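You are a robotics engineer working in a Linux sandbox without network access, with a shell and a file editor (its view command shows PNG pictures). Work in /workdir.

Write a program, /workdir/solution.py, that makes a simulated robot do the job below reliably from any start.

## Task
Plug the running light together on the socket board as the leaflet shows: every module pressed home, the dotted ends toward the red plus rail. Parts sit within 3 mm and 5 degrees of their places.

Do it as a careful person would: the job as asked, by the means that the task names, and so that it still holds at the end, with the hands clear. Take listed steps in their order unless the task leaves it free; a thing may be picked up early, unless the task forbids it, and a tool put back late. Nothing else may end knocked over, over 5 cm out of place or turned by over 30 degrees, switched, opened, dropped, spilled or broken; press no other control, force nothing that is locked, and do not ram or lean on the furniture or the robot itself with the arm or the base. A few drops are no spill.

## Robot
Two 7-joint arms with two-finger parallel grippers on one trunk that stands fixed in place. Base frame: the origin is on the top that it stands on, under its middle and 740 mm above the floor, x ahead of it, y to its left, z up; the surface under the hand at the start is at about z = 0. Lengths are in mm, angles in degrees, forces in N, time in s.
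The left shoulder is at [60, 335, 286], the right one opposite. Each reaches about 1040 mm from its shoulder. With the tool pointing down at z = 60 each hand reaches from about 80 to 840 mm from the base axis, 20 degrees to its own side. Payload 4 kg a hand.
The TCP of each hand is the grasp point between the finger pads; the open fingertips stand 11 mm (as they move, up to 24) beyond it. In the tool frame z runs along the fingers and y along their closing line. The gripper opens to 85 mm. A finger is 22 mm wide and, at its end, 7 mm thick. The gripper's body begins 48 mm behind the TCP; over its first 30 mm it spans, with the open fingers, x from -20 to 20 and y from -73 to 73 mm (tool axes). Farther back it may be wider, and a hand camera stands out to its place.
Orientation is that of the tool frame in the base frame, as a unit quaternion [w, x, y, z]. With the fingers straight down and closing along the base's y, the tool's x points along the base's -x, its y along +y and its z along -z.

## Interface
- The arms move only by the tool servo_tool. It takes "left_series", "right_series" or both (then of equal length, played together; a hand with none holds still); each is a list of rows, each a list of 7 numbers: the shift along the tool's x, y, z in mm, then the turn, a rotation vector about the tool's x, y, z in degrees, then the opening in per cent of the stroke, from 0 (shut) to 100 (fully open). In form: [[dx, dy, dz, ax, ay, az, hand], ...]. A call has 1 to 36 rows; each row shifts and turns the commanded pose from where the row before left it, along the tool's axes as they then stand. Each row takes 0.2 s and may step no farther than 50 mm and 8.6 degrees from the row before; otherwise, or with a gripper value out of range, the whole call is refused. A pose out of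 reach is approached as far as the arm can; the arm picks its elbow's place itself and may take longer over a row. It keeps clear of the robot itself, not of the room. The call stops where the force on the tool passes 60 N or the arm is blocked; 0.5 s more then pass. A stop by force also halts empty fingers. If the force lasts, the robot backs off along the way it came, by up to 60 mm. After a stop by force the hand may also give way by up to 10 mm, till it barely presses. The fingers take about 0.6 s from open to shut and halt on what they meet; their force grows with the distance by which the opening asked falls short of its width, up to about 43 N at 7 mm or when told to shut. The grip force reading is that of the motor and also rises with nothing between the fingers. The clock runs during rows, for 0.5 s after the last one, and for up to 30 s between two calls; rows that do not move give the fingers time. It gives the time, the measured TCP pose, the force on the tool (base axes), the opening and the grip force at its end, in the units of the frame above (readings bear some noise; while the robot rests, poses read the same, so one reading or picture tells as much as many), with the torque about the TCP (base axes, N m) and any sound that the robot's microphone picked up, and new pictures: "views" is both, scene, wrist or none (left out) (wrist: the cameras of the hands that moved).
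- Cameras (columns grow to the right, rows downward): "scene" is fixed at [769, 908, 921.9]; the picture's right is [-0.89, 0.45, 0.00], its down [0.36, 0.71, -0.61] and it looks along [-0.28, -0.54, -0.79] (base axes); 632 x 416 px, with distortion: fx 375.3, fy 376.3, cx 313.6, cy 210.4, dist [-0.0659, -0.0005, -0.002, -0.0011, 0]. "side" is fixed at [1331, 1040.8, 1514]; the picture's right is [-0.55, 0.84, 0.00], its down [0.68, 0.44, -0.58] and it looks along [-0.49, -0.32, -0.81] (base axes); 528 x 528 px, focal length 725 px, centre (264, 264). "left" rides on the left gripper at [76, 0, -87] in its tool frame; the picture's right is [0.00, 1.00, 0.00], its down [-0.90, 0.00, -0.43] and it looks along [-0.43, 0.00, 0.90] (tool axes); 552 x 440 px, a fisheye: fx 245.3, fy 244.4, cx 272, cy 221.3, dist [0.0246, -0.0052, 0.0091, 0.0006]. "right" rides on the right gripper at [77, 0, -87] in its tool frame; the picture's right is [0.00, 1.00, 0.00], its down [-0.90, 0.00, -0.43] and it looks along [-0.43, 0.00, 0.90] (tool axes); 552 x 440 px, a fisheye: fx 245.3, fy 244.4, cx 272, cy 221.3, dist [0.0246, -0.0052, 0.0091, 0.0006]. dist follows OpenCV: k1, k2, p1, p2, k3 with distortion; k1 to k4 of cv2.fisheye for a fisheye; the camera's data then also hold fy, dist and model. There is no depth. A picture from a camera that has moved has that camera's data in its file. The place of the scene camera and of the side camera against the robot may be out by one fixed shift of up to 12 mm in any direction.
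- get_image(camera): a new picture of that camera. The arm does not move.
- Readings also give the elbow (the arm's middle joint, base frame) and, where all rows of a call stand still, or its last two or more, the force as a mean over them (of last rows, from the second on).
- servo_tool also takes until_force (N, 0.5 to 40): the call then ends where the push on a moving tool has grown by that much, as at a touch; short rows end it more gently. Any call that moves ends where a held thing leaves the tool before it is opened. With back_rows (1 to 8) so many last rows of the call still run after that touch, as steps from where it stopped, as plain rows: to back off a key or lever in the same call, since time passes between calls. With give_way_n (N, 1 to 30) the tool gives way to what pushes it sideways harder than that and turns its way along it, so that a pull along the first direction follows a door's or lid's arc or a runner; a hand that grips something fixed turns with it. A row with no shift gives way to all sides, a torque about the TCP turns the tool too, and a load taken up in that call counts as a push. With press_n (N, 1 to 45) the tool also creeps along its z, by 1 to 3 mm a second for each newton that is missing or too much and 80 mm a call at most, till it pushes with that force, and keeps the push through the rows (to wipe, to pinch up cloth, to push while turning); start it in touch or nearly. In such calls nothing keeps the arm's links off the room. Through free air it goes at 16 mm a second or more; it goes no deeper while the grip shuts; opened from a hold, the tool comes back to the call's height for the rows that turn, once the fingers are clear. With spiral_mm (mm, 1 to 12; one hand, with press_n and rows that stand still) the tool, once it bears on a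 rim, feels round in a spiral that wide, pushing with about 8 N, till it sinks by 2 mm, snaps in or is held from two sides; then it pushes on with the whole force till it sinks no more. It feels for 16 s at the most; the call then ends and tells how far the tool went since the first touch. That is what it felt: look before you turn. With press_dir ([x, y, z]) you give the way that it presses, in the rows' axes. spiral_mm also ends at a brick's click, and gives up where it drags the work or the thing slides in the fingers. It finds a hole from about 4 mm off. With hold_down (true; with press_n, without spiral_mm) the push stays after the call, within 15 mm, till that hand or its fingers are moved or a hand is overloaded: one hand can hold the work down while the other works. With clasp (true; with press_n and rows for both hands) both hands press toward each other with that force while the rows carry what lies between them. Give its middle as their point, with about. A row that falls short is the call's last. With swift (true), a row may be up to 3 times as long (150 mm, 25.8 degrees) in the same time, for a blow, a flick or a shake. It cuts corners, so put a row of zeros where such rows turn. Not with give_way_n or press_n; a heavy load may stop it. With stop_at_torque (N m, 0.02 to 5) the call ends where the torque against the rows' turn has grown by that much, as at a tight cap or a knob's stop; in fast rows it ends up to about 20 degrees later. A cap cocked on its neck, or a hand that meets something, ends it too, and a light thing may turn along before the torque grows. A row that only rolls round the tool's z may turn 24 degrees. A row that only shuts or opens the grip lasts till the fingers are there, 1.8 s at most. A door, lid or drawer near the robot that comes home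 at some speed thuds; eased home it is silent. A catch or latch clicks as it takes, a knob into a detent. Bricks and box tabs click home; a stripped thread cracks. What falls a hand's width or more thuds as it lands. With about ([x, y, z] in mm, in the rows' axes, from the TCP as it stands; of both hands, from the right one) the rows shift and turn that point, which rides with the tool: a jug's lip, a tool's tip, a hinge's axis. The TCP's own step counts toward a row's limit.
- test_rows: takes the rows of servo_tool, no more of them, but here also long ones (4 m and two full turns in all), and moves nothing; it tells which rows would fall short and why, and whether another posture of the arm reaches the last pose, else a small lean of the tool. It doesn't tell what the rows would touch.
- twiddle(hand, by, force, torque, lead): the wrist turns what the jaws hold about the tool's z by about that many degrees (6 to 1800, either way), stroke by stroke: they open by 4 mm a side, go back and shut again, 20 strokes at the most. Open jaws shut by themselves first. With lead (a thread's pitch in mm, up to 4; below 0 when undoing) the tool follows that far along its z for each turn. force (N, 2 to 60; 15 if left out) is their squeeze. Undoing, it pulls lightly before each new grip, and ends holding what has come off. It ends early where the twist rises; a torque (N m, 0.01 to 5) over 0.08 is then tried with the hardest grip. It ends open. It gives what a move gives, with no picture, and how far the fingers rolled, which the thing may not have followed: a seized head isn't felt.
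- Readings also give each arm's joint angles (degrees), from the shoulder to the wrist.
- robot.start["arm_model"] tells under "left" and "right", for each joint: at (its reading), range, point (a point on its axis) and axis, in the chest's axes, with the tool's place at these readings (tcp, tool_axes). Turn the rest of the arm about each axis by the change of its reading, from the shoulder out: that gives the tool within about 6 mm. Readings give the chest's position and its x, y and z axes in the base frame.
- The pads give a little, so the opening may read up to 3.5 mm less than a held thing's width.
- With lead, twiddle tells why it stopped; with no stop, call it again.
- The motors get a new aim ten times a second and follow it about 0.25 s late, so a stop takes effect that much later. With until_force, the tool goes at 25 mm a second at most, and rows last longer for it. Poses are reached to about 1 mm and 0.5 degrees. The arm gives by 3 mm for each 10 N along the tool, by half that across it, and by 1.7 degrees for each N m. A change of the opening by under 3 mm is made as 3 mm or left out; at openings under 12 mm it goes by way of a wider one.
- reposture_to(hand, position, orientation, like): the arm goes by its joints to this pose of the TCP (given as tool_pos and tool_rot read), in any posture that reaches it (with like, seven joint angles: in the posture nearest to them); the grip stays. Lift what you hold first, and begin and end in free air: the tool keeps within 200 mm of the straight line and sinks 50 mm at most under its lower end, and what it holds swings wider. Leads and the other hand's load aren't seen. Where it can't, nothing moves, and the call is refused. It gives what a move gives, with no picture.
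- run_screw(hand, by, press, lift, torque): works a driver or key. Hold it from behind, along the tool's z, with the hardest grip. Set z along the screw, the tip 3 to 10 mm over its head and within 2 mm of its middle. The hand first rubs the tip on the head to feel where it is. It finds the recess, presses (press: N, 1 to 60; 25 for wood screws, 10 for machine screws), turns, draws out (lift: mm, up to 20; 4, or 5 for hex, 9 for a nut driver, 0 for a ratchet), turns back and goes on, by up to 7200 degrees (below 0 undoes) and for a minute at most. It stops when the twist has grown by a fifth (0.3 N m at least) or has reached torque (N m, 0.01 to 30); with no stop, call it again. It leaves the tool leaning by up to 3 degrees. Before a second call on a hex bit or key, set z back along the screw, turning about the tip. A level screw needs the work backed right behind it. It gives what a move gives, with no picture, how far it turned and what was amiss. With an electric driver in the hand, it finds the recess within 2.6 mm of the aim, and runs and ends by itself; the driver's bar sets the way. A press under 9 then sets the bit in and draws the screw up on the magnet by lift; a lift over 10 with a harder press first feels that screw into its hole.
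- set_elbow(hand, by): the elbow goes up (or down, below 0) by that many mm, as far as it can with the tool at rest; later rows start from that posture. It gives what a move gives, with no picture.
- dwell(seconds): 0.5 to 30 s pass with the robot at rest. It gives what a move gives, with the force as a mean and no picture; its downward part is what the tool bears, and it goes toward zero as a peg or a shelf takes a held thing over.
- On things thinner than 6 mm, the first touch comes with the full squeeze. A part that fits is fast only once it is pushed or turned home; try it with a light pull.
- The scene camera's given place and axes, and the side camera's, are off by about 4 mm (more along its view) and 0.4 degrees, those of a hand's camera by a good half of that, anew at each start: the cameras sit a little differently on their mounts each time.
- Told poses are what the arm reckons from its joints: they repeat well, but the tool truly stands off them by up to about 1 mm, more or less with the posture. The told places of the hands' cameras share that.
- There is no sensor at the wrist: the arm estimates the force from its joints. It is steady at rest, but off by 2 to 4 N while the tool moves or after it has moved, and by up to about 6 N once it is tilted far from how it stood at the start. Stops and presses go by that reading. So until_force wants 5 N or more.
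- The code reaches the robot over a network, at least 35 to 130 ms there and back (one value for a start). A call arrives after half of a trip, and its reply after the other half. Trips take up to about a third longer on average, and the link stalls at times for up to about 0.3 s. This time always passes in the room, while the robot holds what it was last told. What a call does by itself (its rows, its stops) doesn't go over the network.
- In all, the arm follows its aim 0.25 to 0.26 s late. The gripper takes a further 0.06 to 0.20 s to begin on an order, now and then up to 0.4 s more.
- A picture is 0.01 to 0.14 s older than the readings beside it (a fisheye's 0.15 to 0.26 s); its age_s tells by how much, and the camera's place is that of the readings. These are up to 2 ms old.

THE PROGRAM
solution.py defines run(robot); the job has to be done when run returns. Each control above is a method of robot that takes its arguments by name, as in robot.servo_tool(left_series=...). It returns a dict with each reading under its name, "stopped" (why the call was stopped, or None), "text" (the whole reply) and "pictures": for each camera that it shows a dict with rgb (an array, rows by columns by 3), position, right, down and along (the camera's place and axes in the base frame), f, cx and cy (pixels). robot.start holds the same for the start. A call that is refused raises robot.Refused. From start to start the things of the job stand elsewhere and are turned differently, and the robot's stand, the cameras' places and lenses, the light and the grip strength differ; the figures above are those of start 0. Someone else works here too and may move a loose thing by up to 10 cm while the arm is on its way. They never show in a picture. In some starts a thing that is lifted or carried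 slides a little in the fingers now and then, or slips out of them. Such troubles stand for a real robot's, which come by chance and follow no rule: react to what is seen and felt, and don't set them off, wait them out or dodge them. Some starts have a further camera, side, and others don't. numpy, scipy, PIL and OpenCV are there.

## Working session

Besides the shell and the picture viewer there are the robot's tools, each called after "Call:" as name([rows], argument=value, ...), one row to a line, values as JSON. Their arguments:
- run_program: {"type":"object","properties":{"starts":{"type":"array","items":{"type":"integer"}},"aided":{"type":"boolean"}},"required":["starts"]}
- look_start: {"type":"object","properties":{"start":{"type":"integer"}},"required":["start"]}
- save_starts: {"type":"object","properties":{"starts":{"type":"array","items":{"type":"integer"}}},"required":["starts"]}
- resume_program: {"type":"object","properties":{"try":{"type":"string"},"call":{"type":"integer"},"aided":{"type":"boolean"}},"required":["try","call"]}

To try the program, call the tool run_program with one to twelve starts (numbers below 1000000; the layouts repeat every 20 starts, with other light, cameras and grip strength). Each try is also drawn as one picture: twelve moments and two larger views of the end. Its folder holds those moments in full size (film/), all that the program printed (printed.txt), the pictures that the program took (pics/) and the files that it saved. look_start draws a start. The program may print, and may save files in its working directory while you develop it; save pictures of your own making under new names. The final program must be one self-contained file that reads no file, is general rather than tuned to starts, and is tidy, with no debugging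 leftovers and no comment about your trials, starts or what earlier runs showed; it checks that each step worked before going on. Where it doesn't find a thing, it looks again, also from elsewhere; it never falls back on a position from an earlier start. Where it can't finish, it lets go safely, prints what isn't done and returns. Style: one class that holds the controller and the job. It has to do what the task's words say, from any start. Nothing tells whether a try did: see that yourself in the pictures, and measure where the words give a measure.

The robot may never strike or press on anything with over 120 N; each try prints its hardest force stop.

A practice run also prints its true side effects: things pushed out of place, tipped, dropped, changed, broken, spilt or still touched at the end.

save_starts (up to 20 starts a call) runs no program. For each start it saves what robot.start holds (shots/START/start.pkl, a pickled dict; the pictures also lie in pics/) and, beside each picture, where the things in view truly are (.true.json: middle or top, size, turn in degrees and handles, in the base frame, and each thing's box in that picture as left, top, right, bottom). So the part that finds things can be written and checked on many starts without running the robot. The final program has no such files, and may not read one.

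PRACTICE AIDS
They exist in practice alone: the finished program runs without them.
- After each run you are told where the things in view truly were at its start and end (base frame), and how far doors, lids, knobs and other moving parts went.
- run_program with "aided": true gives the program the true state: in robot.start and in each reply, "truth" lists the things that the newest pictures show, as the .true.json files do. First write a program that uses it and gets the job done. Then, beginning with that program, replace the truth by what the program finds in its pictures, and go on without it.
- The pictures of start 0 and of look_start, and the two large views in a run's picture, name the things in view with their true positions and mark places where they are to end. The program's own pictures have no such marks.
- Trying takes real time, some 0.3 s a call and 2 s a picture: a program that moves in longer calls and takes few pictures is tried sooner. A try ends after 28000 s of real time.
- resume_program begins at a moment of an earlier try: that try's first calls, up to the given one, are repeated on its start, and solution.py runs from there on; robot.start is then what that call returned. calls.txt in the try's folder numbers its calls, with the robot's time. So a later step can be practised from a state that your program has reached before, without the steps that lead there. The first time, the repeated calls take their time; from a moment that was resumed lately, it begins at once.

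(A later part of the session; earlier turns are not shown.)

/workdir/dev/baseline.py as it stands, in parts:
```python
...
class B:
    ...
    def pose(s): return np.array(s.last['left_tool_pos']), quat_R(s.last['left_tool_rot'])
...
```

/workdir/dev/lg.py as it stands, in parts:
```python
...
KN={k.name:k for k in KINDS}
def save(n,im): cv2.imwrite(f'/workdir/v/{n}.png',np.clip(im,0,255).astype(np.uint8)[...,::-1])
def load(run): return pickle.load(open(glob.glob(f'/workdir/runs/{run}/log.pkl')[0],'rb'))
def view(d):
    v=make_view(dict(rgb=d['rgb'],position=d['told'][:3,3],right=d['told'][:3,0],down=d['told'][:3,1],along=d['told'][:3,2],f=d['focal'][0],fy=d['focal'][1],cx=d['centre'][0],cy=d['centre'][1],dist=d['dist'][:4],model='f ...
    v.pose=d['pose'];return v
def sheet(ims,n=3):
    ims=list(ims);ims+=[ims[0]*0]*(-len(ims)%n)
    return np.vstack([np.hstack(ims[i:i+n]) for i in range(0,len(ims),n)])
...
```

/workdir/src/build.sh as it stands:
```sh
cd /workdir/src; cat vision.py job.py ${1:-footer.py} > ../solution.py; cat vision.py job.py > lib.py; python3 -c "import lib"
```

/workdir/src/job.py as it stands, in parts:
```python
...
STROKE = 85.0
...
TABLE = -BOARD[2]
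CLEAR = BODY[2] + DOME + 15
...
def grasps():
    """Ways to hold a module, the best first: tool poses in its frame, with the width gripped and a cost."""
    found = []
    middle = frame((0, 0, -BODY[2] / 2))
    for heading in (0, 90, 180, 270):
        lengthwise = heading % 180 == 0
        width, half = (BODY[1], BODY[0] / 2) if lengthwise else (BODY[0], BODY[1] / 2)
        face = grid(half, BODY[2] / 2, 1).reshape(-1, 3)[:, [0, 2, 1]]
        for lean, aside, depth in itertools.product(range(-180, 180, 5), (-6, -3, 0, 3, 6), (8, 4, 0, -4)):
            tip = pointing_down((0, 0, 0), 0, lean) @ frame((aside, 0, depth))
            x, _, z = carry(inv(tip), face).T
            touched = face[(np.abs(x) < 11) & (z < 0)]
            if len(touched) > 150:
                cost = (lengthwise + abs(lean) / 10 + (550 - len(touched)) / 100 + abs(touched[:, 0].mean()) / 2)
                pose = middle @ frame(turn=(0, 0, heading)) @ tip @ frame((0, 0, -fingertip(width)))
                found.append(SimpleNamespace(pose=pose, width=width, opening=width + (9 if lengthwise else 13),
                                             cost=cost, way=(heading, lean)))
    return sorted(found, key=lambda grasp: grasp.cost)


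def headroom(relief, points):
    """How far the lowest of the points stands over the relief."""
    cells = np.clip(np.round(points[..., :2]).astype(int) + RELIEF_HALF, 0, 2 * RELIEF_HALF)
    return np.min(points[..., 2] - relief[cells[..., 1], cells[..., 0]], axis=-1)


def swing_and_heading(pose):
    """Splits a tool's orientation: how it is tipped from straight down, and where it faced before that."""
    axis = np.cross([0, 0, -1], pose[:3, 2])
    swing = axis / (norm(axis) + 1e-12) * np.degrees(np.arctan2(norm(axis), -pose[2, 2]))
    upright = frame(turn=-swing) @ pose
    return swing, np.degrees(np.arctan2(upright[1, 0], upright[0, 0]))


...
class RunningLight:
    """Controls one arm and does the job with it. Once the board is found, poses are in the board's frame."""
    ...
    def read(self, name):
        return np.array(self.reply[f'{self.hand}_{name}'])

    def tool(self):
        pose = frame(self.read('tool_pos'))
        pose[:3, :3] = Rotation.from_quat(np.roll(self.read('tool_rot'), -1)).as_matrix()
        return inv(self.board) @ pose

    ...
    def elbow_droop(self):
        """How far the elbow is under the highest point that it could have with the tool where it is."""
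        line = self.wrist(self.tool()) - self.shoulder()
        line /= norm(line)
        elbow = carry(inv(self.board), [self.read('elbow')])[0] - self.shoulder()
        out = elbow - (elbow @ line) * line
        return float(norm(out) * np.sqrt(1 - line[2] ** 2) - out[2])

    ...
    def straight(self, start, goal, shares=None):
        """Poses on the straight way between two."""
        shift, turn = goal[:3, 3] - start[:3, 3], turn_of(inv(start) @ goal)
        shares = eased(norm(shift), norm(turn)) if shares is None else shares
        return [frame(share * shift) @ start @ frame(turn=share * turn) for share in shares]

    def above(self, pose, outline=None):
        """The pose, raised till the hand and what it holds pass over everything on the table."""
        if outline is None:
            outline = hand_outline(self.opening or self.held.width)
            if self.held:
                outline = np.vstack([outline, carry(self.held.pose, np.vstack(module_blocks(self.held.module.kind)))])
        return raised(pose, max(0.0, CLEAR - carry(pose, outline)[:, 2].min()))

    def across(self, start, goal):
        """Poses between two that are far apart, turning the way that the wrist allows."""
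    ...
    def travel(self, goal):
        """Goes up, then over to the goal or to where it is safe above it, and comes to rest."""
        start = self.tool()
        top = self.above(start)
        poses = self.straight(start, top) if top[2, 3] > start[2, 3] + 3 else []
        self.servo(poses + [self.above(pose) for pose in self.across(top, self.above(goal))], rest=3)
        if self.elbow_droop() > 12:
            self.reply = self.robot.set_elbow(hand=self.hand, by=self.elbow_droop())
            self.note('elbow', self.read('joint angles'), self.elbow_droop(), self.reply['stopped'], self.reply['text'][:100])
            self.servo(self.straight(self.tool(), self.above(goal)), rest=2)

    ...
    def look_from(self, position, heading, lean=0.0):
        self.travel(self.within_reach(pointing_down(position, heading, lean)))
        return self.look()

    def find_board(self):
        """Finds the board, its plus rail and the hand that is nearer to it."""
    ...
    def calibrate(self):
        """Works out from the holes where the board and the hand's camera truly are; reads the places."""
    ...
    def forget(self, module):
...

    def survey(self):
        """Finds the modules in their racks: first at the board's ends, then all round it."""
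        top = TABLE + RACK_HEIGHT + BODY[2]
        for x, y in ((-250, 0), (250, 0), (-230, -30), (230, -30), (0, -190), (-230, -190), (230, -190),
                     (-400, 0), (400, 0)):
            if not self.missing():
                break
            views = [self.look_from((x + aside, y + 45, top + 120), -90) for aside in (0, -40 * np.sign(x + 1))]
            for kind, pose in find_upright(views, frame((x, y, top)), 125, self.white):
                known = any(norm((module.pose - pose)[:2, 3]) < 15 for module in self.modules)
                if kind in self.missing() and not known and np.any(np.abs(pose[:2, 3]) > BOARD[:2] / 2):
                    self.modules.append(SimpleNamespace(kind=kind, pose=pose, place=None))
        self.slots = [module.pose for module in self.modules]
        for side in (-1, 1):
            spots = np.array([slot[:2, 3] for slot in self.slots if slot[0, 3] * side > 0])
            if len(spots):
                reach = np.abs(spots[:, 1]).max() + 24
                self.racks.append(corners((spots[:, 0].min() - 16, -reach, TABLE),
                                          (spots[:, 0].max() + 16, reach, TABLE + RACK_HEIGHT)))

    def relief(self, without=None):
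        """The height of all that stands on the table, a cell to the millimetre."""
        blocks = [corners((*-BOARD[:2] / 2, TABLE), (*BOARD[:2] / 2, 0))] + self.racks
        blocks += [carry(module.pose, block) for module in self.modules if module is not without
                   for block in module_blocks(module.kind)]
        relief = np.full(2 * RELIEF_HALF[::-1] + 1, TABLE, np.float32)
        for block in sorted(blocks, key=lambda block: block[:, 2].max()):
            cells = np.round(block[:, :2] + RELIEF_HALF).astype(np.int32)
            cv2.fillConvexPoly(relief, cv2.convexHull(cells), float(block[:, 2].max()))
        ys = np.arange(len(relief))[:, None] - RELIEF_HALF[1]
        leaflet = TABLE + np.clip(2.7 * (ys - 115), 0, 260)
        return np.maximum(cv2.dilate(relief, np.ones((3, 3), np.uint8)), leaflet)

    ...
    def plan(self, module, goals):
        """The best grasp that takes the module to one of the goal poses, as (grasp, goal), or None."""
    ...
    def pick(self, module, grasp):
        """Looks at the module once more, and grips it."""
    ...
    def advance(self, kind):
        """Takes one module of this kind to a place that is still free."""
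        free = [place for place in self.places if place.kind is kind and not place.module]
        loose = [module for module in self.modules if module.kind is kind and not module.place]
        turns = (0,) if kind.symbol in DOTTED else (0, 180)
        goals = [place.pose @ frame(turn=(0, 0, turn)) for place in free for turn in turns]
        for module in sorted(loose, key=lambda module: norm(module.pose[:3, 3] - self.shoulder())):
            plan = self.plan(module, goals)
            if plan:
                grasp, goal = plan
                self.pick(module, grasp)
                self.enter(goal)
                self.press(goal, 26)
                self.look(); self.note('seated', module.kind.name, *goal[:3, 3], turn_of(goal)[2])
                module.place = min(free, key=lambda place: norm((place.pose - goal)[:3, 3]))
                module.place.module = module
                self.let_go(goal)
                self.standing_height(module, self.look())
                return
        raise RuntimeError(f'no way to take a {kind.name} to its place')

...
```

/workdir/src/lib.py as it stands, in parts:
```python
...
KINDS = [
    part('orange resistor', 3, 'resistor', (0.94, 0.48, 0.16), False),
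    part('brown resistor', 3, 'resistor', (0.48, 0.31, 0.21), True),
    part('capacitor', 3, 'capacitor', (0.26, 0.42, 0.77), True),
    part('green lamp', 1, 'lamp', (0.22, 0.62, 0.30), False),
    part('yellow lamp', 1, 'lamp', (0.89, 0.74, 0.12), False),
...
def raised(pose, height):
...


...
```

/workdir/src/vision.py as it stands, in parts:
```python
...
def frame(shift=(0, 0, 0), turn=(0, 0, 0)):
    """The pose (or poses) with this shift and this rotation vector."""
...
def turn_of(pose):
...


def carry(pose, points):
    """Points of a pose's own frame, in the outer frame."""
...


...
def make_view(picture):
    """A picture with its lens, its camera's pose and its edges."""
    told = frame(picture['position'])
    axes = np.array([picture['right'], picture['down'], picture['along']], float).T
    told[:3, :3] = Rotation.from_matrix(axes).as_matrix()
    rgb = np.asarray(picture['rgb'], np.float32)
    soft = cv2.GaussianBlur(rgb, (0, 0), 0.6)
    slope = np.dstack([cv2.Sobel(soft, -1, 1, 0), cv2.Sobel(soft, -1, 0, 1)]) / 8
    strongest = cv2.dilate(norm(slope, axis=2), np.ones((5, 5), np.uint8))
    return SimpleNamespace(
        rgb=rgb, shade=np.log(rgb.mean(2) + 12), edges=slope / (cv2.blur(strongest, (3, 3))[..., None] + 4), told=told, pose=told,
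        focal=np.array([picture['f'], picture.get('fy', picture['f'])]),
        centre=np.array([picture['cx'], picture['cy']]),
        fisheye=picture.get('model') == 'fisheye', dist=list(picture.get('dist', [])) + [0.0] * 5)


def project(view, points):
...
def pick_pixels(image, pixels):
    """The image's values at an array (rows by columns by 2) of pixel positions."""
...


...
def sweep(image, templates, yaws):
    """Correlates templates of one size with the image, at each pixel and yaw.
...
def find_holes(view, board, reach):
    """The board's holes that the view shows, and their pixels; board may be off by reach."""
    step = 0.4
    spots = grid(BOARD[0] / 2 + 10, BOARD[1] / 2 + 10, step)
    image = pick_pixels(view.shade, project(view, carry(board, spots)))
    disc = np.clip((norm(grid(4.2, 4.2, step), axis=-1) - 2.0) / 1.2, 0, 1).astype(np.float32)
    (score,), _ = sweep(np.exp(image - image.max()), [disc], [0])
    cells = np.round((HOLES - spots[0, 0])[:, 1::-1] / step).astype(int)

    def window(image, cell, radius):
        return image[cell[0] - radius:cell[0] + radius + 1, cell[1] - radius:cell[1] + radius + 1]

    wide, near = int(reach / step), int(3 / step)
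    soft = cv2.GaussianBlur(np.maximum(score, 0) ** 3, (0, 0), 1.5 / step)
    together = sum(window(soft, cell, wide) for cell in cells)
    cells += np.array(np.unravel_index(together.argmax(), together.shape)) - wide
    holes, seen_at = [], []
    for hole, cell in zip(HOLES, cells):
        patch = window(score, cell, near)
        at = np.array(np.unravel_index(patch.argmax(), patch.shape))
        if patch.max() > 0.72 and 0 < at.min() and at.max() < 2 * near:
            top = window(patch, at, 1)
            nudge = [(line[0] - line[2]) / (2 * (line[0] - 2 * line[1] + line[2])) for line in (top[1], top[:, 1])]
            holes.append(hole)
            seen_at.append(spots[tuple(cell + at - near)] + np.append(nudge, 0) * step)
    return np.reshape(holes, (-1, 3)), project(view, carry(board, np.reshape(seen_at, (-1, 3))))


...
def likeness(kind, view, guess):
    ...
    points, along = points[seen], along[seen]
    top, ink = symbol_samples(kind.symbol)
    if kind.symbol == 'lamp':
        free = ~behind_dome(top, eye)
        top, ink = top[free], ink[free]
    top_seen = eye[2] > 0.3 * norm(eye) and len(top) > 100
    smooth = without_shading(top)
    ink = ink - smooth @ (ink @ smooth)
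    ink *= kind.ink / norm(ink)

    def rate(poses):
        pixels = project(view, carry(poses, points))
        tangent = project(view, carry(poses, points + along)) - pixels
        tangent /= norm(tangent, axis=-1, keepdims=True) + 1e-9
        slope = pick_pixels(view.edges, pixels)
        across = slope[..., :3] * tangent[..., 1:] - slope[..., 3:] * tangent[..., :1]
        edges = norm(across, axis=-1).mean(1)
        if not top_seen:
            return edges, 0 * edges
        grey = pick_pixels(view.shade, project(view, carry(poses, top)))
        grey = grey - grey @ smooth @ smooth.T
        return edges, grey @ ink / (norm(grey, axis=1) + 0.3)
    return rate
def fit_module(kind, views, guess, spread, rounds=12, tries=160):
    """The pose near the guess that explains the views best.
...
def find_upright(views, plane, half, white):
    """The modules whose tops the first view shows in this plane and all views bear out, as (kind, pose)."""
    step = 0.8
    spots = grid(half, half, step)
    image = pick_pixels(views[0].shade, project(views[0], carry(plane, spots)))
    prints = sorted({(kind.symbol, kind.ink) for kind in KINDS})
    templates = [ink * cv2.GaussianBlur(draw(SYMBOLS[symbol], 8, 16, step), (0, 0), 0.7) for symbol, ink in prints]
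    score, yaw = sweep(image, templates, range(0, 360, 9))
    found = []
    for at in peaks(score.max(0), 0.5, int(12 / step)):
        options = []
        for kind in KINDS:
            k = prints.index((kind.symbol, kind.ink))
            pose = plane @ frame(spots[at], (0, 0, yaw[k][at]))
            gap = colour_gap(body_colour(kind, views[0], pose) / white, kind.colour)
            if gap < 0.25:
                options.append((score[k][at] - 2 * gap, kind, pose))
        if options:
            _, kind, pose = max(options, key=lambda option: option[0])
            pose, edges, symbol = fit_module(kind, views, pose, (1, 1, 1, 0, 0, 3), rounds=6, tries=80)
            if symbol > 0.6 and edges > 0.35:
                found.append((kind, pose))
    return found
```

View /workdir/v/a.png

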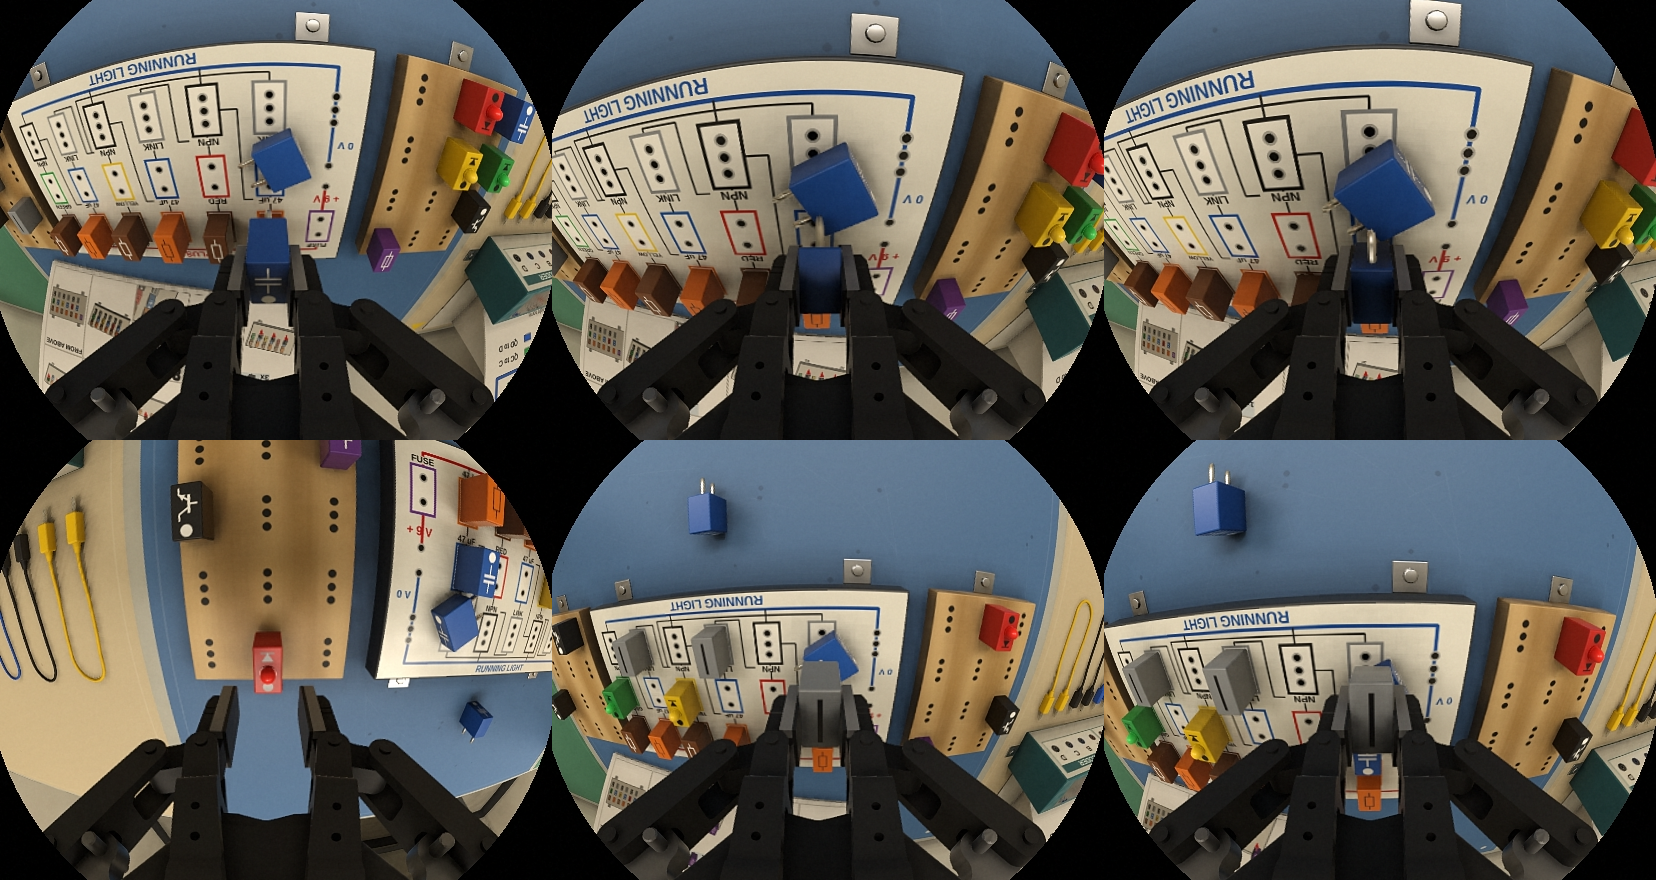

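```bash
cd /workdir/src; python3 - <<'E'
s=open('vision.py').read()
s=s.replace("rgb=rgb, shade=np.log(rgb.mean(2) + 12), edges","rgb=rgb, tones=np.log(rgb + 15), edges")
s=s.replace("""    ink *= kind.ink / norm(ink)
""","""    ink /= norm(ink)
""")
s=s.replace("""        grey = pick_pixels(view.shade, project(view, carry(poses, top)))
        grey = grey - grey @ smooth @ smooth.T
        return edges, grey @ ink / (norm(grey, axis=1) + 0.3)""","""        # Glare can turn the ink from dark to light, so any mix of the colours may show the symbol.
        tones = pick_pixels(view.tones, project(view, carry(poses, top))).swapaxes(1, 2)
        tones = tones - tones @ smooth @ smooth.T
        shared = (tones @ ink)[..., None]
        mix = np.linalg.solve(tones @ tones.swapaxes(1, 2) + 0.6 * np.eye(3), shared)
        return edges, np.sqrt(np.sum(mix * shared, (1, 2)))""")
s=s.replace("""    image = pick_pixels(view.shade, project(view, carry(board, spots)))
""","""    image = pick_pixels(view.rgb, project(view, carry(board, spots))).mean(2)
""").replace("sweep(np.exp(image - image.max()), [disc], [0])","sweep(image / image.max(), [disc], [0])")
s=s.replace("image = pick_pixels(views[0].shade, project(views[0], carry(plane, spots)))","image = np.log(pick_pixels(views[0].rgb, project(views[0], carry(plane, spots))).mean(2) + 12)")
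open('vision.py','w').write(s)
E
sh build.sh; cd ../dev; cat > t16.py <<'E'
from lg import *
import re,collections,lib
def pnp(v):
    M=v.pose.copy()
    for reach in(4,2):
        h,px=find_holes(v,np.eye(4),reach)
        def f(x):
            v.pose=M@frame(x[:3],x[3:]);return np.r_[(project(v,h)-px).ravel(),x/[3,3,3,.7,.7,.7]*.3]
        r=least_squares(f,np.zeros(6),loss='soft_l1',f_scale=.3);f(r.x)
    return len(h),(inv(M)@v.pose),carry(M@inv(v.pose),[[0,0,0]])[0]
cases=[]
for run in sys.argv[1:]:
    L=load(run)
    for line in open(f'/workdir/runs/{run}/notes.txt'):
        m=re.match(r'\d+ v(\d+) seated (.*) (\S+) (\S+) (\S+) (\S+)$',line)
        if m:
            d=L['views'][int(m[1])];v=view(d);g=frame([float(m[i]) for i in(3,4,5)],(0,0,float(m[6])))
            M=v.pose.copy();n,_,_=pnp(v)
            err=carry(v.pose@inv(M),[g[:3,3]-[0,0,30]])[0]-(g[:3,3]-[0,0,30])
            cases.append((KN[m[2]],v,g,d['tool']))
            p,e,s=fit_module(KN[m[2]],[v],g,(.7,3,3,4,.3,.3))
            side=np.sign((inv(g)@d['tool'])[1,0]);x=inv(g)@p
            print(f'{m[2]:16}',n,'cam err',err,'fit y,z,pitch,tip',np.array([x[1,3]*side,x[2,3],turn_of(x)[0]*side,carry(x,[[0,0,-45]])[0,1]*side]),round(e,2),round(s,2),'lean',round(swing_and_heading(d['tool'])[0][0]))
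pickle.dump(cases,open('seated.pkl','wb'))
E
python3 t16.py 008_start4 008_start1
```

```text
orange resistor  40 cam err [ 0.39  0.15 -0.08] fit y,z,pitch,tip [-1.06 -1.05  0.29 -0.83] 0.61 0.94 lean 1
orange resistor  45 cam err [ 0.51 -0.04 -0.25] fit y,z,pitch,tip [-1.06 -0.99  1.28 -0.06] 0.61 0.94 lean 1
orange resistor  35 cam err [ 0.34 -0.45 -0.26] fit y,z,pitch,tip [-0.78 -0.77  0.54 -0.36] 0.62 0.94 lean 0
brown resistor   28 cam err [0.48 0.44 0.23] fit y,z,pitch,tip [-1.2  -0.96  0.08 -1.14] 0.48 0.97 lean 0
brown resistor   36 cam err [ 0.46  0.1  -0.02] fit y,z,pitch,tip [-0.7  -0.62  0.21 -0.53] 0.5 0.95 lean 1
brown resistor   33 cam err [ 0.36  0.02 -0.13] fit y,z,pitch,tip [-1.05 -1.1   0.14 -0.94] 0.55 0.97 lean 1
capacitor        30 cam err [ 0.49 -0.5  -0.43] fit y,z,pitch,tip [-0.89 -0.77 -0.33 -1.15] 0.49 0.97 lean 0
capacitor        31 cam err [ 0.66 -0.31 -0.35] fit y,z,pitch,tip [-0.64 -0.31  0.58 -0.19] 0.46 0.93 lean 16
capacitor        28 cam err [ 0.38  0.52 -0.08] fit y,z,pitch,tip [-0.1   0.65  1.35  0.96] 0.5 0.99 lean -22
green lamp       16 cam err [ 0.64 -0.   -0.95] fit y,z,pitch,tip [ 1.76 -1.    1.59  3.01] 0.48 0.31 lean 31
yellow lamp      24 cam err [ 0.4   0.02 -0.36] fit y,z,pitch,tip [-1.2  -1.51 -0.85 -1.86] 0.62 0.96 lean 4
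link             21 cam err [ 0.53  0.22 -0.09] fit y,z,pitch,tip [-0.79 -1.   -0.71 -1.35] 0.51 0.93 lean 0
link             17 cam err [ 0.53 -0.13 -0.21] fit y,z,pitch,tip [-1.21 -1.33  0.39 -0.9 ] 0.53 0.94 lean 1
link             10 cam err [ 0.7  -0.43 -0.13] fit y,z,pitch,tip [-0.6  -0.61  0.07 -0.54] 0.53 0.93 lean 0
transistor       5 cam err [ 0.34  0.85 -0.79] fit y,z,pitch,tip [-0.18  0.14  1.89  1.31] 0.44 0.95 lean 0
transistor       5 cam err [0.63 0.03 0.1 ] fit y,z,pitch,tip [0.58 0.87 1.49 1.75] 0.46 0.96 lean 1
transistor       2 cam err [ 0.45  0.36 -0.42] fit y,z,pitch,tip [-0.08  1.53  2.31  1.74] 0.49 0.92 lean 0
fuse             7 cam err [ 0.27 -0.49  0.18] fit y,z,pitch,tip [-1.38 -1.01  0.13 -1.27] 0.43 0.95 lean 6
orange resistor  40 cam err [ 0.27 -0.63 -0.27] fit y,z,pitch,tip [0.29 0.41 1.8  1.71] 0.56 0.93 lean 2
orange resistor  45 cam err [ 0.48 -0.22  0.07] fit y,z,pitch,tip [-1.24 -1.22  0.55 -0.81] 0.61 0.94 lean 0
orange resistor  34 cam err [ 0.34  0.09 -0.01] fit y,z,pitch,tip [-1.22 -1.25  0.36 -0.94] 0.62 0.94 lean 1
brown resistor   26 cam err [ 0.5  -0.94 -0.02] fit y,z,pitch,tip [-0.55 -0.51  0.53 -0.13] 0.5 0.97 lean 1
brown resistor   36 cam err [ 0.28 -0.1   0.16] fit y,z,pitch,tip [0.63 0.94 2.42 2.53] 0.49 0.96 lean 1
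brown resistor   33 cam err [ 0.5  -0.53 -0.05] fit y,z,pitch,tip [-0.62 -0.86  0.81  0.02] 0.49 0.96 lean 1
capacitor        30 cam err [ 0.3  -0.41 -0.03] fit y,z,pitch,tip [-0.47 -0.52  1.6   0.79] 0.59 0.98 lean -25
green lamp       21 cam err [-0.09 -0.92 -0.76] fit y,z,pitch,tip [1.23 4.9  0.35 1.51] 0.39 0.55 lean 30
yellow lamp      25 cam err [-0.16 -0.45 -0.28] fit y,z,pitch,tip [-0.71 -1.14 -0.26 -0.91] 0.6 0.93 lean 5
link             18 cam err [-0.5  -0.98 -0.38] fit y,z,pitch,tip [-0.5  -0.83 -0.31 -0.75] 0.53 0.93 lean 2
link             17 cam err [-0.53 -0.34 -0.2 ] fit y,z,pitch,tip [-0.64 -0.79 -0.24 -0.82] 0.51 0.93 lean 1
transistor       9 cam err [-0.45 -1.1  -0.2 ] fit y,z,pitch,tip [0.3  0.68 2.04 1.9 ] 0.44 0.96 lean 1
transistor       7 cam err [-0.12 -0.85  0.06] fit y,z,pitch,tip [-0.78 -0.66  0.13 -0.67] 0.44 0.96 lean 1
transistor       7 cam err [ 0.43 -1.19  0.2 ] fit y,z,pitch,tip [ 0.66 -3.46  4.76  4.39] 0.51 0.96 lean -45
fuse             10 cam err [0.63 0.42 0.17] fit y,z,pitch,tip [-0.87 -0.48  0.29 -0.65] 0.5 0.96 lean 6
```

```bash
cd /workdir/src; python3 - <<'E'
s=open('job.py').read()
s=s.replace("""        return raised(pose, max(0.0, CLEAR - carry(pose, outline)[:, 2].min()))
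""","""        points = carry(pose, outline)
        return raised(pose, max(0.0, np.max(np.maximum(CLEAR, leaflet_height(points[:, 1]) + 15) - points[:, 2])))
""")
s=s.replace("""        leaflet = TABLE + np.clip(2.7 * (ys - 115), 0, 260)
        return np.maximum(cv2.dilate(relief, np.ones((3, 3), np.uint8)), leaflet)""","""        return np.maximum(cv2.dilate(relief, np.ones((3, 3), np.uint8)), leaflet_height(ys))""")
s=s.replace("""def headroom(""","""def leaflet_height(y):
    \"\"\"The leaflet leans back from somewhere behind the plus rail; this much is kept clear for it.\"\"\"
    return TABLE + np.clip(2.7 * (y - 115), 0, 260)


def headroom(""")
s=s.replace("""    def survey(self):""","""    def look_round(self, spot):
        \"\"\"Views of a spot from above and from all four sides.\"\"\"
        self.opening = STROKE
        return [self.look_from(spot + np.array(offset), heading, lean) for offset, heading, lean in (
            ((0, 65, 110), -90, 0), ((110, 55, 90), -90, 0), ((-110, 55, 90), -90, 0),
            ((0, -14, 100), -90, -15), ((0, 14, 100), 90, -15))]

    def survey(self):""")
s=s.replace("cost = (lengthwise + abs(lean) / 10 + (550","cost = (lengthwise + max(lean / 12, -lean / 8) + (550")
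s=s.replace("""            self.note('elbow', self.read('joint angles'), self.elbow_droop(), self.reply['stopped'], self.reply['text'][:100])
""","""            self.note('elbow', self.read('joint angles'), self.elbow_droop(), self.reply['stopped'])
""")
s=s.replace("""                self.look(); self.note('seated', module.kind.name, *goal[:3, 3], turn_of(goal)[2])
""","")
open('job.py','w').write(s)
E
cat > footer_drops.py <<'E'


def run(robot):
    import pickle, time, traceback
    np.set_printoptions(suppress=True, precision=2, linewidth=250)
    job = RunningLight(robot)
    notes = open('notes.txt', 'w')
    views = []
    cases = []
    rng = np.random.default_rng(int(robot.start['pictures']['left']['rgb'].astype(int).sum()))

    def note(*things):
        print(f"{job.reply['time']:.0f} v{len(views) - 1}", *(f'{t:.2f}' if isinstance(t, (float, np.floating)) else t for t in things), file=notes, flush=True)
    job.note = note
    look = job.look

    def logged():
        v = look()
        views.append(dict(rgb=v.rgb.astype(np.uint8), told=v.told, pose=v.pose, focal=v.focal, centre=v.centre, dist=v.dist, tool=job.tool(),
                          held=job.held and job.held.pose, board=job.board, joints=job.read('joint angles')))
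        return v
    job.look = logged
    try:
        job.find_board(); job.calibrate(); job.survey()
        late = rng.random() < 0.6
        if late:
            for kind in KINDS:
                for _ in range(kind.count - 1):
                    try:
                        job.advance(kind)
                    except RuntimeError as e:
                        note('TROUBLE', e)
                        if job.held:
                            raise
                        job.travel(job.tool())
        order = list(rng.permutation(len(KINDS)))
        for k in order:
            kind = KINDS[k]
            try:
                module = [m for m in job.modules if m.kind is kind and not m.place][0]
                place = [p for p in job.places if p.kind is kind and not p.module][0]
                grasp, goal = job.plan(module, [place.pose])
                job.pick(module, grasp)
            except Exception as e:
                note('TROUBLE', e); job.held = None; job.opening = max(job.opening, 45); job.travel(job.tool()); continue
            start = job.tool(); top = job.above(start)
            way = [job.above(p) for p in job.across(top, job.above(goal @ grasp.pose))]
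            poses = job.straight(start, top) + way
            n = len(poses) - int(rng.integers(0, len(way)))
            rows = job.rows(poses + poses[-1:] * 3)[:n + 2]
            for r in rows[n - 1:]:
                r[6] = 100 * (grasp.width + 8) / 85
            for f in range(0, len(rows), 36):
                job.reply = robot.servo_tool(left_series=rows[f:f + 36])
            job.held = None; job.forget(module); job.opening = 50
            at = job.tool()[:3, 3] * [1, 1, 0]
            first = len(views)
            job.look_round(at)
            cases.append(dict(kind=kind.name, at=at, views=list(range(first, len(views))), modules=[(m.kind.name, m.pose) for m in job.modules]))
            note('drop', kind.name, at)
    except Exception:
        traceback.print_exc(); note('CRASH', traceback.format_exc())
    pickle.dump(dict(views=views, cases=cases, modules=[(m.kind.name, m.pose) for m in job.modules], board=job.board, white=job.white, racks=job.racks), open('log.pkl', 'wb'))
E
sh build.sh footer_drops.py
```

```text
(no output)
```

Call:
run_program(starts=[0,3,5,7,8,11])

```text
start 0: the program ran to its end; ended at 728 s after 368 calls; force stops 0; side effects: none; picture: runs/009_start0/film.png
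truly, at the start (base frame, mm): fuse module middle [759.0, 502.0, 28.0], turned -135.0 degrees; orange resistor module middle [406.0, 221.0, 28.0], turned -135.0 degrees; brown resistor module middle [687.0, 575.0, 28.0], turned -135.0 degrees; capacitor module middle [755.0, 570.0, 28.0], turned -135.0 degrees; red lamp module middle [683.0, 642.0, 33.0], turned 45.0 degrees; link module middle [338.0, 225.0, 28.0], turned -135.0 degrees; transistor module middle [374.0, 189.0, 28.0], turned -135.0 degrees; orange resistor module middle [401.0, 289.0, 28.0], turned -135.0 degrees; brown resistor module middle [333.0, 293.0, 28.0], turned -135.0 degrees; capacitor module middle [715.0, 674.0, 28.0], turned 45.0 degrees; yellow lamp module middle [719.0, 606.0, 33.0], turned -135.0 degrees; link module middle [437.0, 253.0, 28.0], turned -135.0 degrees; transistor module middle [365.0, 325.0, 28.0], turned -135.0 degrees; orange resistor module middle [302.0, 261.0, 28.0], turned -135.0 degrees; brown resistor module middle [723.0, 538.0, 28.0], turned -135.0 degrees; capacitor module middle [651.0, 611.0, 28.0], turned -135.0 degrees
truly, at the end (base frame, mm): fuse module middle [773.0, 501.0, 30.0], turned -73.0 degrees; orange resistor module middle [466.0, 326.0, 42.0], turned 21.0 degrees; brown resistor module middle [632.0, 407.0, 32.0], turned -135.0 degrees; capacitor module middle [562.0, 414.0, 32.0], turned -135.0 degrees; red lamp module middle [589.0, 455.0, 34.0], turned -71.0 degrees; link module middle [460.0, 388.0, 32.0], turned -135.0 degrees; transistor module middle [492.0, 420.0, 32.0], turned -135.0 degrees; orange resistor module middle [600.0, 375.0, 32.0], turned -135.0 degrees; brown resistor module middle [505.0, 280.0, 32.0], turned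 -135.0 degrees; capacitor module middle [689.0, 298.0, 10.0], turned -80.0 degrees; yellow lamp module middle [698.0, 589.0, 30.0], turned 29.0 degrees; link module middle [511.0, 354.0, 34.0], turned 149.0 degrees; transistor module middle [429.0, 356.0, 32.0], turned -135.0 degrees; orange resistor module middle [537.0, 312.0, 32.0], turned -135.0 degrees; brown resistor module middle [761.0, 555.0, 43.0], turned -8.0 degrees; capacitor module middle [626.0, 477.0, 32.0], turned -135.0 degrees

start 3: the program ran to its end; ended at 387 s after 175 calls; force stops 0; side effects: none; picture: runs/009_start3/film.png
truly, at the start (base frame, mm): fuse module middle [759.0, 502.0, 28.0], turned -135.0 degrees; orange resistor module middle [406.0, 221.0, 28.0], turned -135.0 degrees; brown resistor module middle [687.0, 575.0, 28.0], turned -135.0 degrees; capacitor module middle [755.0, 570.0, 28.0], turned -135.0 degrees; red lamp module middle [683.0, 642.0, 33.0], turned 45.0 degrees; link module middle [338.0, 225.0, 28.0], turned -135.0 degrees; transistor module middle [374.0, 189.0, 28.0], turned -135.0 degrees; orange resistor module middle [401.0, 289.0, 28.0], turned -135.0 degrees; brown resistor module middle [333.0, 293.0, 28.0], turned -135.0 degrees; capacitor module middle [715.0, 674.0, 28.0], turned 45.0 degrees; yellow lamp module middle [719.0, 606.0, 33.0], turned -135.0 degrees; link module middle [437.0, 253.0, 28.0], turned -135.0 degrees; transistor module middle [365.0, 325.0, 28.0], turned -135.0 degrees; orange resistor module middle [302.0, 261.0, 28.0], turned -135.0 degrees; brown resistor module middle [723.0, 538.0, 28.0], turned -135.0 degrees; capacitor module middle [651.0, 611.0, 28.0], turned -135.0 degrees
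truly, at the end (base frame, mm): fuse module middle [782.0, 443.0, 18.0], turned -137.0 degrees; orange resistor module middle [479.0, 234.0, 30.0], turned -135.0 degrees; brown resistor module middle [687.0, 574.0, 28.0], turned -134.0 degrees; capacitor module middle [691.0, 450.0, 34.0], turned -49.0 degrees; red lamp module middle [703.0, 595.0, 44.0], turned 45.0 degrees; link module middle [338.0, 225.0, 28.0], turned -135.0 degrees; transistor module middle [374.0, 189.0, 28.0], turned -135.0 degrees; orange resistor module middle [401.0, 289.0, 28.0], turned -135.0 degrees; brown resistor module middle [333.0, 293.0, 28.0], turned -135.0 degrees; capacitor module middle [715.0, 674.0, 28.0], turned 45.0 degrees; yellow lamp module middle [719.0, 607.0, 33.0], turned -135.0 degrees; link module middle [437.0, 253.0, 28.0], turned -137.0 degrees; transistor module middle [365.0, 325.0, 28.0], turned -135.0 degrees; orange resistor module middle [302.0, 261.0, 28.0], turned -135.0 degrees; brown resistor module middle [723.0, 538.0, 28.0], turned -135.0 degrees; capacitor module middle [651.0, 611.0, 28.0], turned -135.0 degrees

start 5: the program ran to its end; ended at 694 s after 360 calls; force stops 0; side effects: none; picture: runs/009_start5/film.png
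truly, at the start (base frame, mm): fuse module middle [759.0, 502.0, 28.0], turned -135.0 degrees; orange resistor module middle [406.0, 221.0, 28.0], turned -135.0 degrees; brown resistor module middle [687.0, 575.0, 28.0], turned -135.0 degrees; capacitor module middle [755.0, 570.0, 28.0], turned -135.0 degrees; red lamp module middle [683.0, 642.0, 33.0], turned 45.0 degrees; link module middle [338.0, 225.0, 28.0], turned -135.0 degrees; transistor module middle [374.0, 189.0, 28.0], turned -135.0 degrees; orange resistor module middle [401.0, 289.0, 28.0], turned -135.0 degrees; brown resistor module middle [333.0, 293.0, 28.0], turned -135.0 degrees; capacitor module middle [715.0, 674.0, 28.0], turned 45.0 degrees; yellow lamp module middle [719.0, 606.0, 33.0], turned -135.0 degrees; link module middle [437.0, 253.0, 28.0], turned -135.0 degrees; transistor module middle [365.0, 325.0, 28.0], turned -135.0 degrees; orange resistor module middle [302.0, 261.0, 28.0], turned -135.0 degrees; brown resistor module middle [723.0, 538.0, 28.0], turned -135.0 degrees; capacitor module middle [651.0, 611.0, 28.0], turned -135.0 degrees
truly, at the end (base frame, mm): fuse module middle [855.0, 455.0, 19.0], turned -22.0 degrees; orange resistor module middle [530.0, 369.0, 34.0], turned -26.0 degrees; brown resistor module middle [632.0, 407.0, 32.0], turned -135.0 degrees; capacitor module middle [562.0, 414.0, 32.0], turned -135.0 degrees; red lamp module middle [680.0, 586.0, 30.0], turned -39.0 degrees; link module middle [460.0, 388.0, 32.0], turned -135.0 degrees; transistor module middle [428.0, 356.0, 32.0], turned -135.0 degrees; orange resistor module middle [600.0, 376.0, 32.0], turned -135.0 degrees; brown resistor module middle [505.0, 280.0, 32.0],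 turned -135.0 degrees; capacitor module middle [475.0, 316.0, 34.0], turned -129.0 degrees; yellow lamp module middle [719.0, 606.0, 33.0], turned -136.0 degrees; link module middle [500.0, 401.0, 34.0], turned 111.0 degrees; transistor module middle [365.0, 325.0, 28.0], turned -135.0 degrees; orange resistor module middle [537.0, 312.0, 32.0], turned -135.0 degrees; brown resistor module middle [583.0, 533.0, 34.0], turned 92.0 degrees; capacitor module middle [626.0, 477.0, 32.0], turned -135.0 degrees

start 7: the program ran to its end; ended at 454 s after 197 calls; force stops 0; side effects: none; picture: runs/009_start7/film.png
truly, at the start (base frame, mm): fuse module middle [759.0, 502.0, 28.0], turned -135.0 degrees; orange resistor module middle [406.0, 221.0, 28.0], turned -135.0 degrees; brown resistor module middle [687.0, 575.0, 28.0], turned -135.0 degrees; capacitor module middle [755.0, 570.0, 28.0], turned -135.0 degrees; red lamp module middle [683.0, 642.0, 33.0], turned 45.0 degrees; link module middle [338.0, 225.0, 28.0], turned -135.0 degrees; transistor module middle [374.0, 189.0, 28.0], turned -135.0 degrees; orange resistor module middle [401.0, 289.0, 28.0], turned -135.0 degrees; brown resistor module middle [333.0, 293.0, 28.0], turned -135.0 degrees; capacitor module middle [715.0, 674.0, 28.0], turned 45.0 degrees; yellow lamp module middle [719.0, 606.0, 33.0], turned -135.0 degrees; link module middle [437.0, 253.0, 28.0], turned -135.0 degrees; transistor module middle [365.0, 325.0, 28.0], turned -135.0 degrees; orange resistor module middle [302.0, 261.0, 28.0], turned -135.0 degrees; brown resistor module middle [723.0, 538.0, 28.0], turned -135.0 degrees; capacitor module middle [651.0, 611.0, 28.0], turned -135.0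 degrees
truly, at the end (base frame, mm): fuse module middle [611.0, 512.0, 36.0], turned 7.0 degrees; orange resistor module middle [406.0, 221.0, 28.0], turned -135.0 degrees; brown resistor module middle [674.0, 541.0, 28.0], turned 45.0 degrees; capacitor module middle [675.0, 300.0, 23.0], turned -2.0 degrees; red lamp module middle [688.0, 587.0, 38.0], turned 116.0 degrees; link module middle [593.0, 375.0, 34.0], turned -138.0 degrees; transistor module middle [374.0, 189.0, 28.0], turned -135.0 degrees; orange resistor module middle [433.0, 323.0, 34.0], turned 39.0 degrees; brown resistor module middle [333.0, 293.0, 28.0], turned -135.0 degrees; capacitor module middle [715.0, 675.0, 28.0], turned 45.0 degrees; yellow lamp module middle [511.0, 385.0, 34.0], turned 148.0 degrees; link module middle [437.0, 253.0, 28.0], turned -135.0 degrees; transistor module middle [365.0, 325.0, 28.0], turned -135.0 degrees; orange resistor module middle [302.0, 261.0, 28.0], turned -135.0 degrees; brown resistor module middle [723.0, 538.0, 28.0], turned -135.0 degrees; capacitor module middle [651.0, 611.0, 28.0], turned -135.0 degrees

start 8: the program ran to its end; ended at 671 s after 367 calls; force stops 0; side effects: none; picture: runs/009_start8/film.png
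truly, at the start (base frame, mm): fuse module middle [759.0, 502.0, 28.0], turned -135.0 degrees; orange resistor module middle [406.0, 221.0, 28.0], turned -135.0 degrees; brown resistor module middle [687.0, 575.0, 28.0], turned -135.0 degrees; capacitor module middle [755.0, 570.0, 28.0], turned -135.0 degrees; red lamp module middle [683.0, 642.0, 33.0], turned 45.0 degrees; link module middle [338.0, 225.0, 28.0], turned -135.0 degrees; transistor module middle [374.0, 189.0, 28.0], turned -135.0 degrees; orange resistor module middle [401.0, 289.0, 28.0], turned -135.0 degrees; brown resistor module middle [333.0, 293.0, 28.0], turned -135.0 degrees; capacitor module middle [715.0, 674.0, 28.0], turned 45.0 degrees; yellow lamp module middle [719.0, 606.0, 33.0], turned -135.0 degrees; link module middle [437.0, 253.0, 28.0], turned -135.0 degrees; transistor module middle [365.0, 325.0, 28.0], turned -135.0 degrees; orange resistor module middle [302.0, 261.0, 28.0], turned -135.0 degrees; brown resistor module middle [723.0, 538.0, 28.0], turned -135.0 degrees; capacitor module middle [651.0, 611.0, 28.0], turned -135.0 degrees
truly, at the end (base frame, mm): fuse module middle [813.0, 448.0, 10.0], turned 63.0 degrees; orange resistor module middle [426.0, 291.0, 29.0], turned -135.0 degrees; brown resistor module middle [632.0, 407.0, 32.0], turned -135.0 degrees; capacitor module middle [562.0, 414.0, 32.0], turned -135.0 degrees; red lamp module middle [637.0, 556.0, 45.0], turned 145.0 degrees; link module middle [460.0, 388.0, 32.0], turned -135.0 degrees; transistor module middle [492.0, 420.0, 32.0], turned -135.0 degrees; orange resistor module middle [600.0, 376.0, 32.0], turned -135.0 degrees; brown resistor module middle [505.0, 280.0, 32.0],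 turned -135.0 degrees; capacitor module middle [529.0, 655.0, 10.0], turned -17.0 degrees; yellow lamp module middle [525.0, 367.0, 42.0], turned 147.0 degrees; link module middle [544.0, 73.0, 10.0], turned 151.0 degrees; transistor module middle [429.0, 356.0, 32.0], turned -135.0 degrees; orange resistor module middle [537.0, 312.0, 32.0], turned -135.0 degrees; brown resistor module middle [657.0, 572.0, 27.0], turned 45.0 degrees; capacitor module middle [626.0, 477.0, 32.0], turned -135.0 degrees

start 11: the program ran to its end; ended at 723 s after 385 calls; force stops 0; side effects: none; picture: runs/009_start11/film.png
truly, at the start (base frame, mm): fuse module middle [759.0, 502.0, 28.0], turned -135.0 degrees; orange resistor module middle [406.0, 221.0, 28.0], turned -135.0 degrees; brown resistor module middle [687.0, 575.0, 28.0], turned -135.0 degrees; capacitor module middle [755.0, 570.0, 28.0], turned -135.0 degrees; red lamp module middle [683.0, 642.0, 33.0], turned 45.0 degrees; link module middle [338.0, 225.0, 28.0], turned -135.0 degrees; transistor module middle [374.0, 189.0, 28.0], turned -135.0 degrees; orange resistor module middle [401.0, 289.0, 28.0], turned -135.0 degrees; brown resistor module middle [333.0, 293.0, 28.0], turned -135.0 degrees; capacitor module middle [715.0, 674.0, 28.0], turned 45.0 degrees; yellow lamp module middle [719.0, 606.0, 33.0], turned -135.0 degrees; link module middle [437.0, 253.0, 28.0], turned -135.0 degrees; transistor module middle [365.0, 325.0, 28.0], turned -135.0 degrees; orange resistor module middle [302.0, 261.0, 28.0], turned -135.0 degrees; brown resistor module middle [723.0, 538.0, 28.0], turned -135.0 degrees; capacitor module middle [651.0, 611.0, 28.0], turned -135.0 degrees
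truly, at the end (base frame, mm): fuse module middle [674.0, 338.0, 10.0], turned 157.0 degrees; orange resistor module middle [367.0, 256.0, 30.0], turned -129.0 degrees; brown resistor module middle [632.0, 407.0, 32.0], turned -135.0 degrees; capacitor module middle [562.0, 414.0, 32.0], turned -135.0 degrees; red lamp module middle [583.0, 433.0, 43.0], turned -137.0 degrees; link module middle [460.0, 388.0, 32.0], turned -135.0 degrees; transistor module middle [492.0, 420.0, 32.0], turned -135.0 degrees; orange resistor module middle [600.0, 375.0, 32.0], turned -135.0 degrees; brown resistor module middle [505.0, 280.0, 32.0], turned -135.0 degrees; capacitor module middle [621.0, 536.0, 34.0], turned 167.0 degrees; yellow lamp module middle [513.0, 365.0, 34.0], turned -135.0 degrees; link module middle [413.0, 621.0, 10.0], turned -141.0 degrees; transistor module middle [428.0, 356.0, 32.0], turned -135.0 degrees; orange resistor module middle [537.0, 312.0, 32.0], turned -135.0 degrees; brown resistor module middle [742.0, 551.0, 30.0], turned -78.0 degrees; capacitor module middle [626.0, 477.0, 32.0], turned -135.0 degrees
```

```bash
cd /workdir/dev; grep -h -e TROUBLE -e ' met' -e CRASH ../runs/009*/notes.txt | cut -c1-160; python3 -c "
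from lg import *
ims=[]
for s in (0,5,8):
    L=load(f'009_start{s}');c=L['cases']
    for k in (2,5,8):
        k=min(k,len(c)-1);ims.append(L['views'][c[k]['views'][0]]['rgb'][:330])
save('a',sheet(ims))
L=load('009_start11');c=L['cases'][4];print(c['kind'],c['at'])
save('b',sheet([L['views'][i]['rgb'] for i in c['views']]))"
```

```text
581 v83 met [  3.88   0.87 -15.56] [-1.   0.2  1.7] 44.5 stopped in row 9 (left hand): the force on the tool changed by as much as was asked; the commanded pose
581 v84 TROUBLE the fingers met something beside the green lamp
179 v24 met [ -0.15   1.76 -38.21] [-0.9  0.7  1.7] 31.6 stopped in row 4 (left hand): the force on the tool changed by as much as was asked; the commanded pose
179 v25 TROUBLE the fingers met something beside the brown resistor
194 v26 met [  3.46   0.82 -15.57] [-0.6  1.1  1.9] 44.8 stopped in row 9 (left hand): the force on the tool changed by as much as was asked; the commanded pose
194 v27 TROUBLE the fingers met something beside the green lamp
334 v46 met [ -1.62   1.44 -25.7 ] [-0.9  0.8  1.6] 31.6 stopped in row 6 (left hand): the force on the tool changed by as much as was asked; the commanded pose
334 v47 TROUBLE the fingers met something beside the yellow lamp
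321 v51 TROUBLE the transistor is not where it was
650 v94 met [-4.45  2.34 -9.8 ] [-1.7  1.2 -1.1] 32.3 stopped in row 9 (left hand): the force on the tool changed by as much as was asked; the commanded pose no
650 v95 TROUBLE the fingers met something beside the yellow lamp
404 v54 met [  3.11  -0.09 -15.53] [ 1.1 -1.   1.3] 44.4 stopped in row 8 (left hand): the force on the tool changed by as much as was asked; the commanded pose
404 v55 TROUBLE the fingers met something beside the green lamp
571 v88 met [  4.31   0.38 -16.65] [-0.3 -0.5  3.5] 44.1 stopped in row 9 (left hand): the force on the tool changed by as much as was asked; the commanded pose
571 v89 TROUBLE the fingers met something beside the transistor
580 v90 met [  3.92  -0.13 -16.77] [-1.   0.6  1.8] 44.1 stopped in row 9 (left hand): the force on the tool changed by as much as was asked; the commanded pose
580 v91 TROUBLE the fingers met something beside the green lamp
orange resistor [234.89  25.46   0.  ]
```

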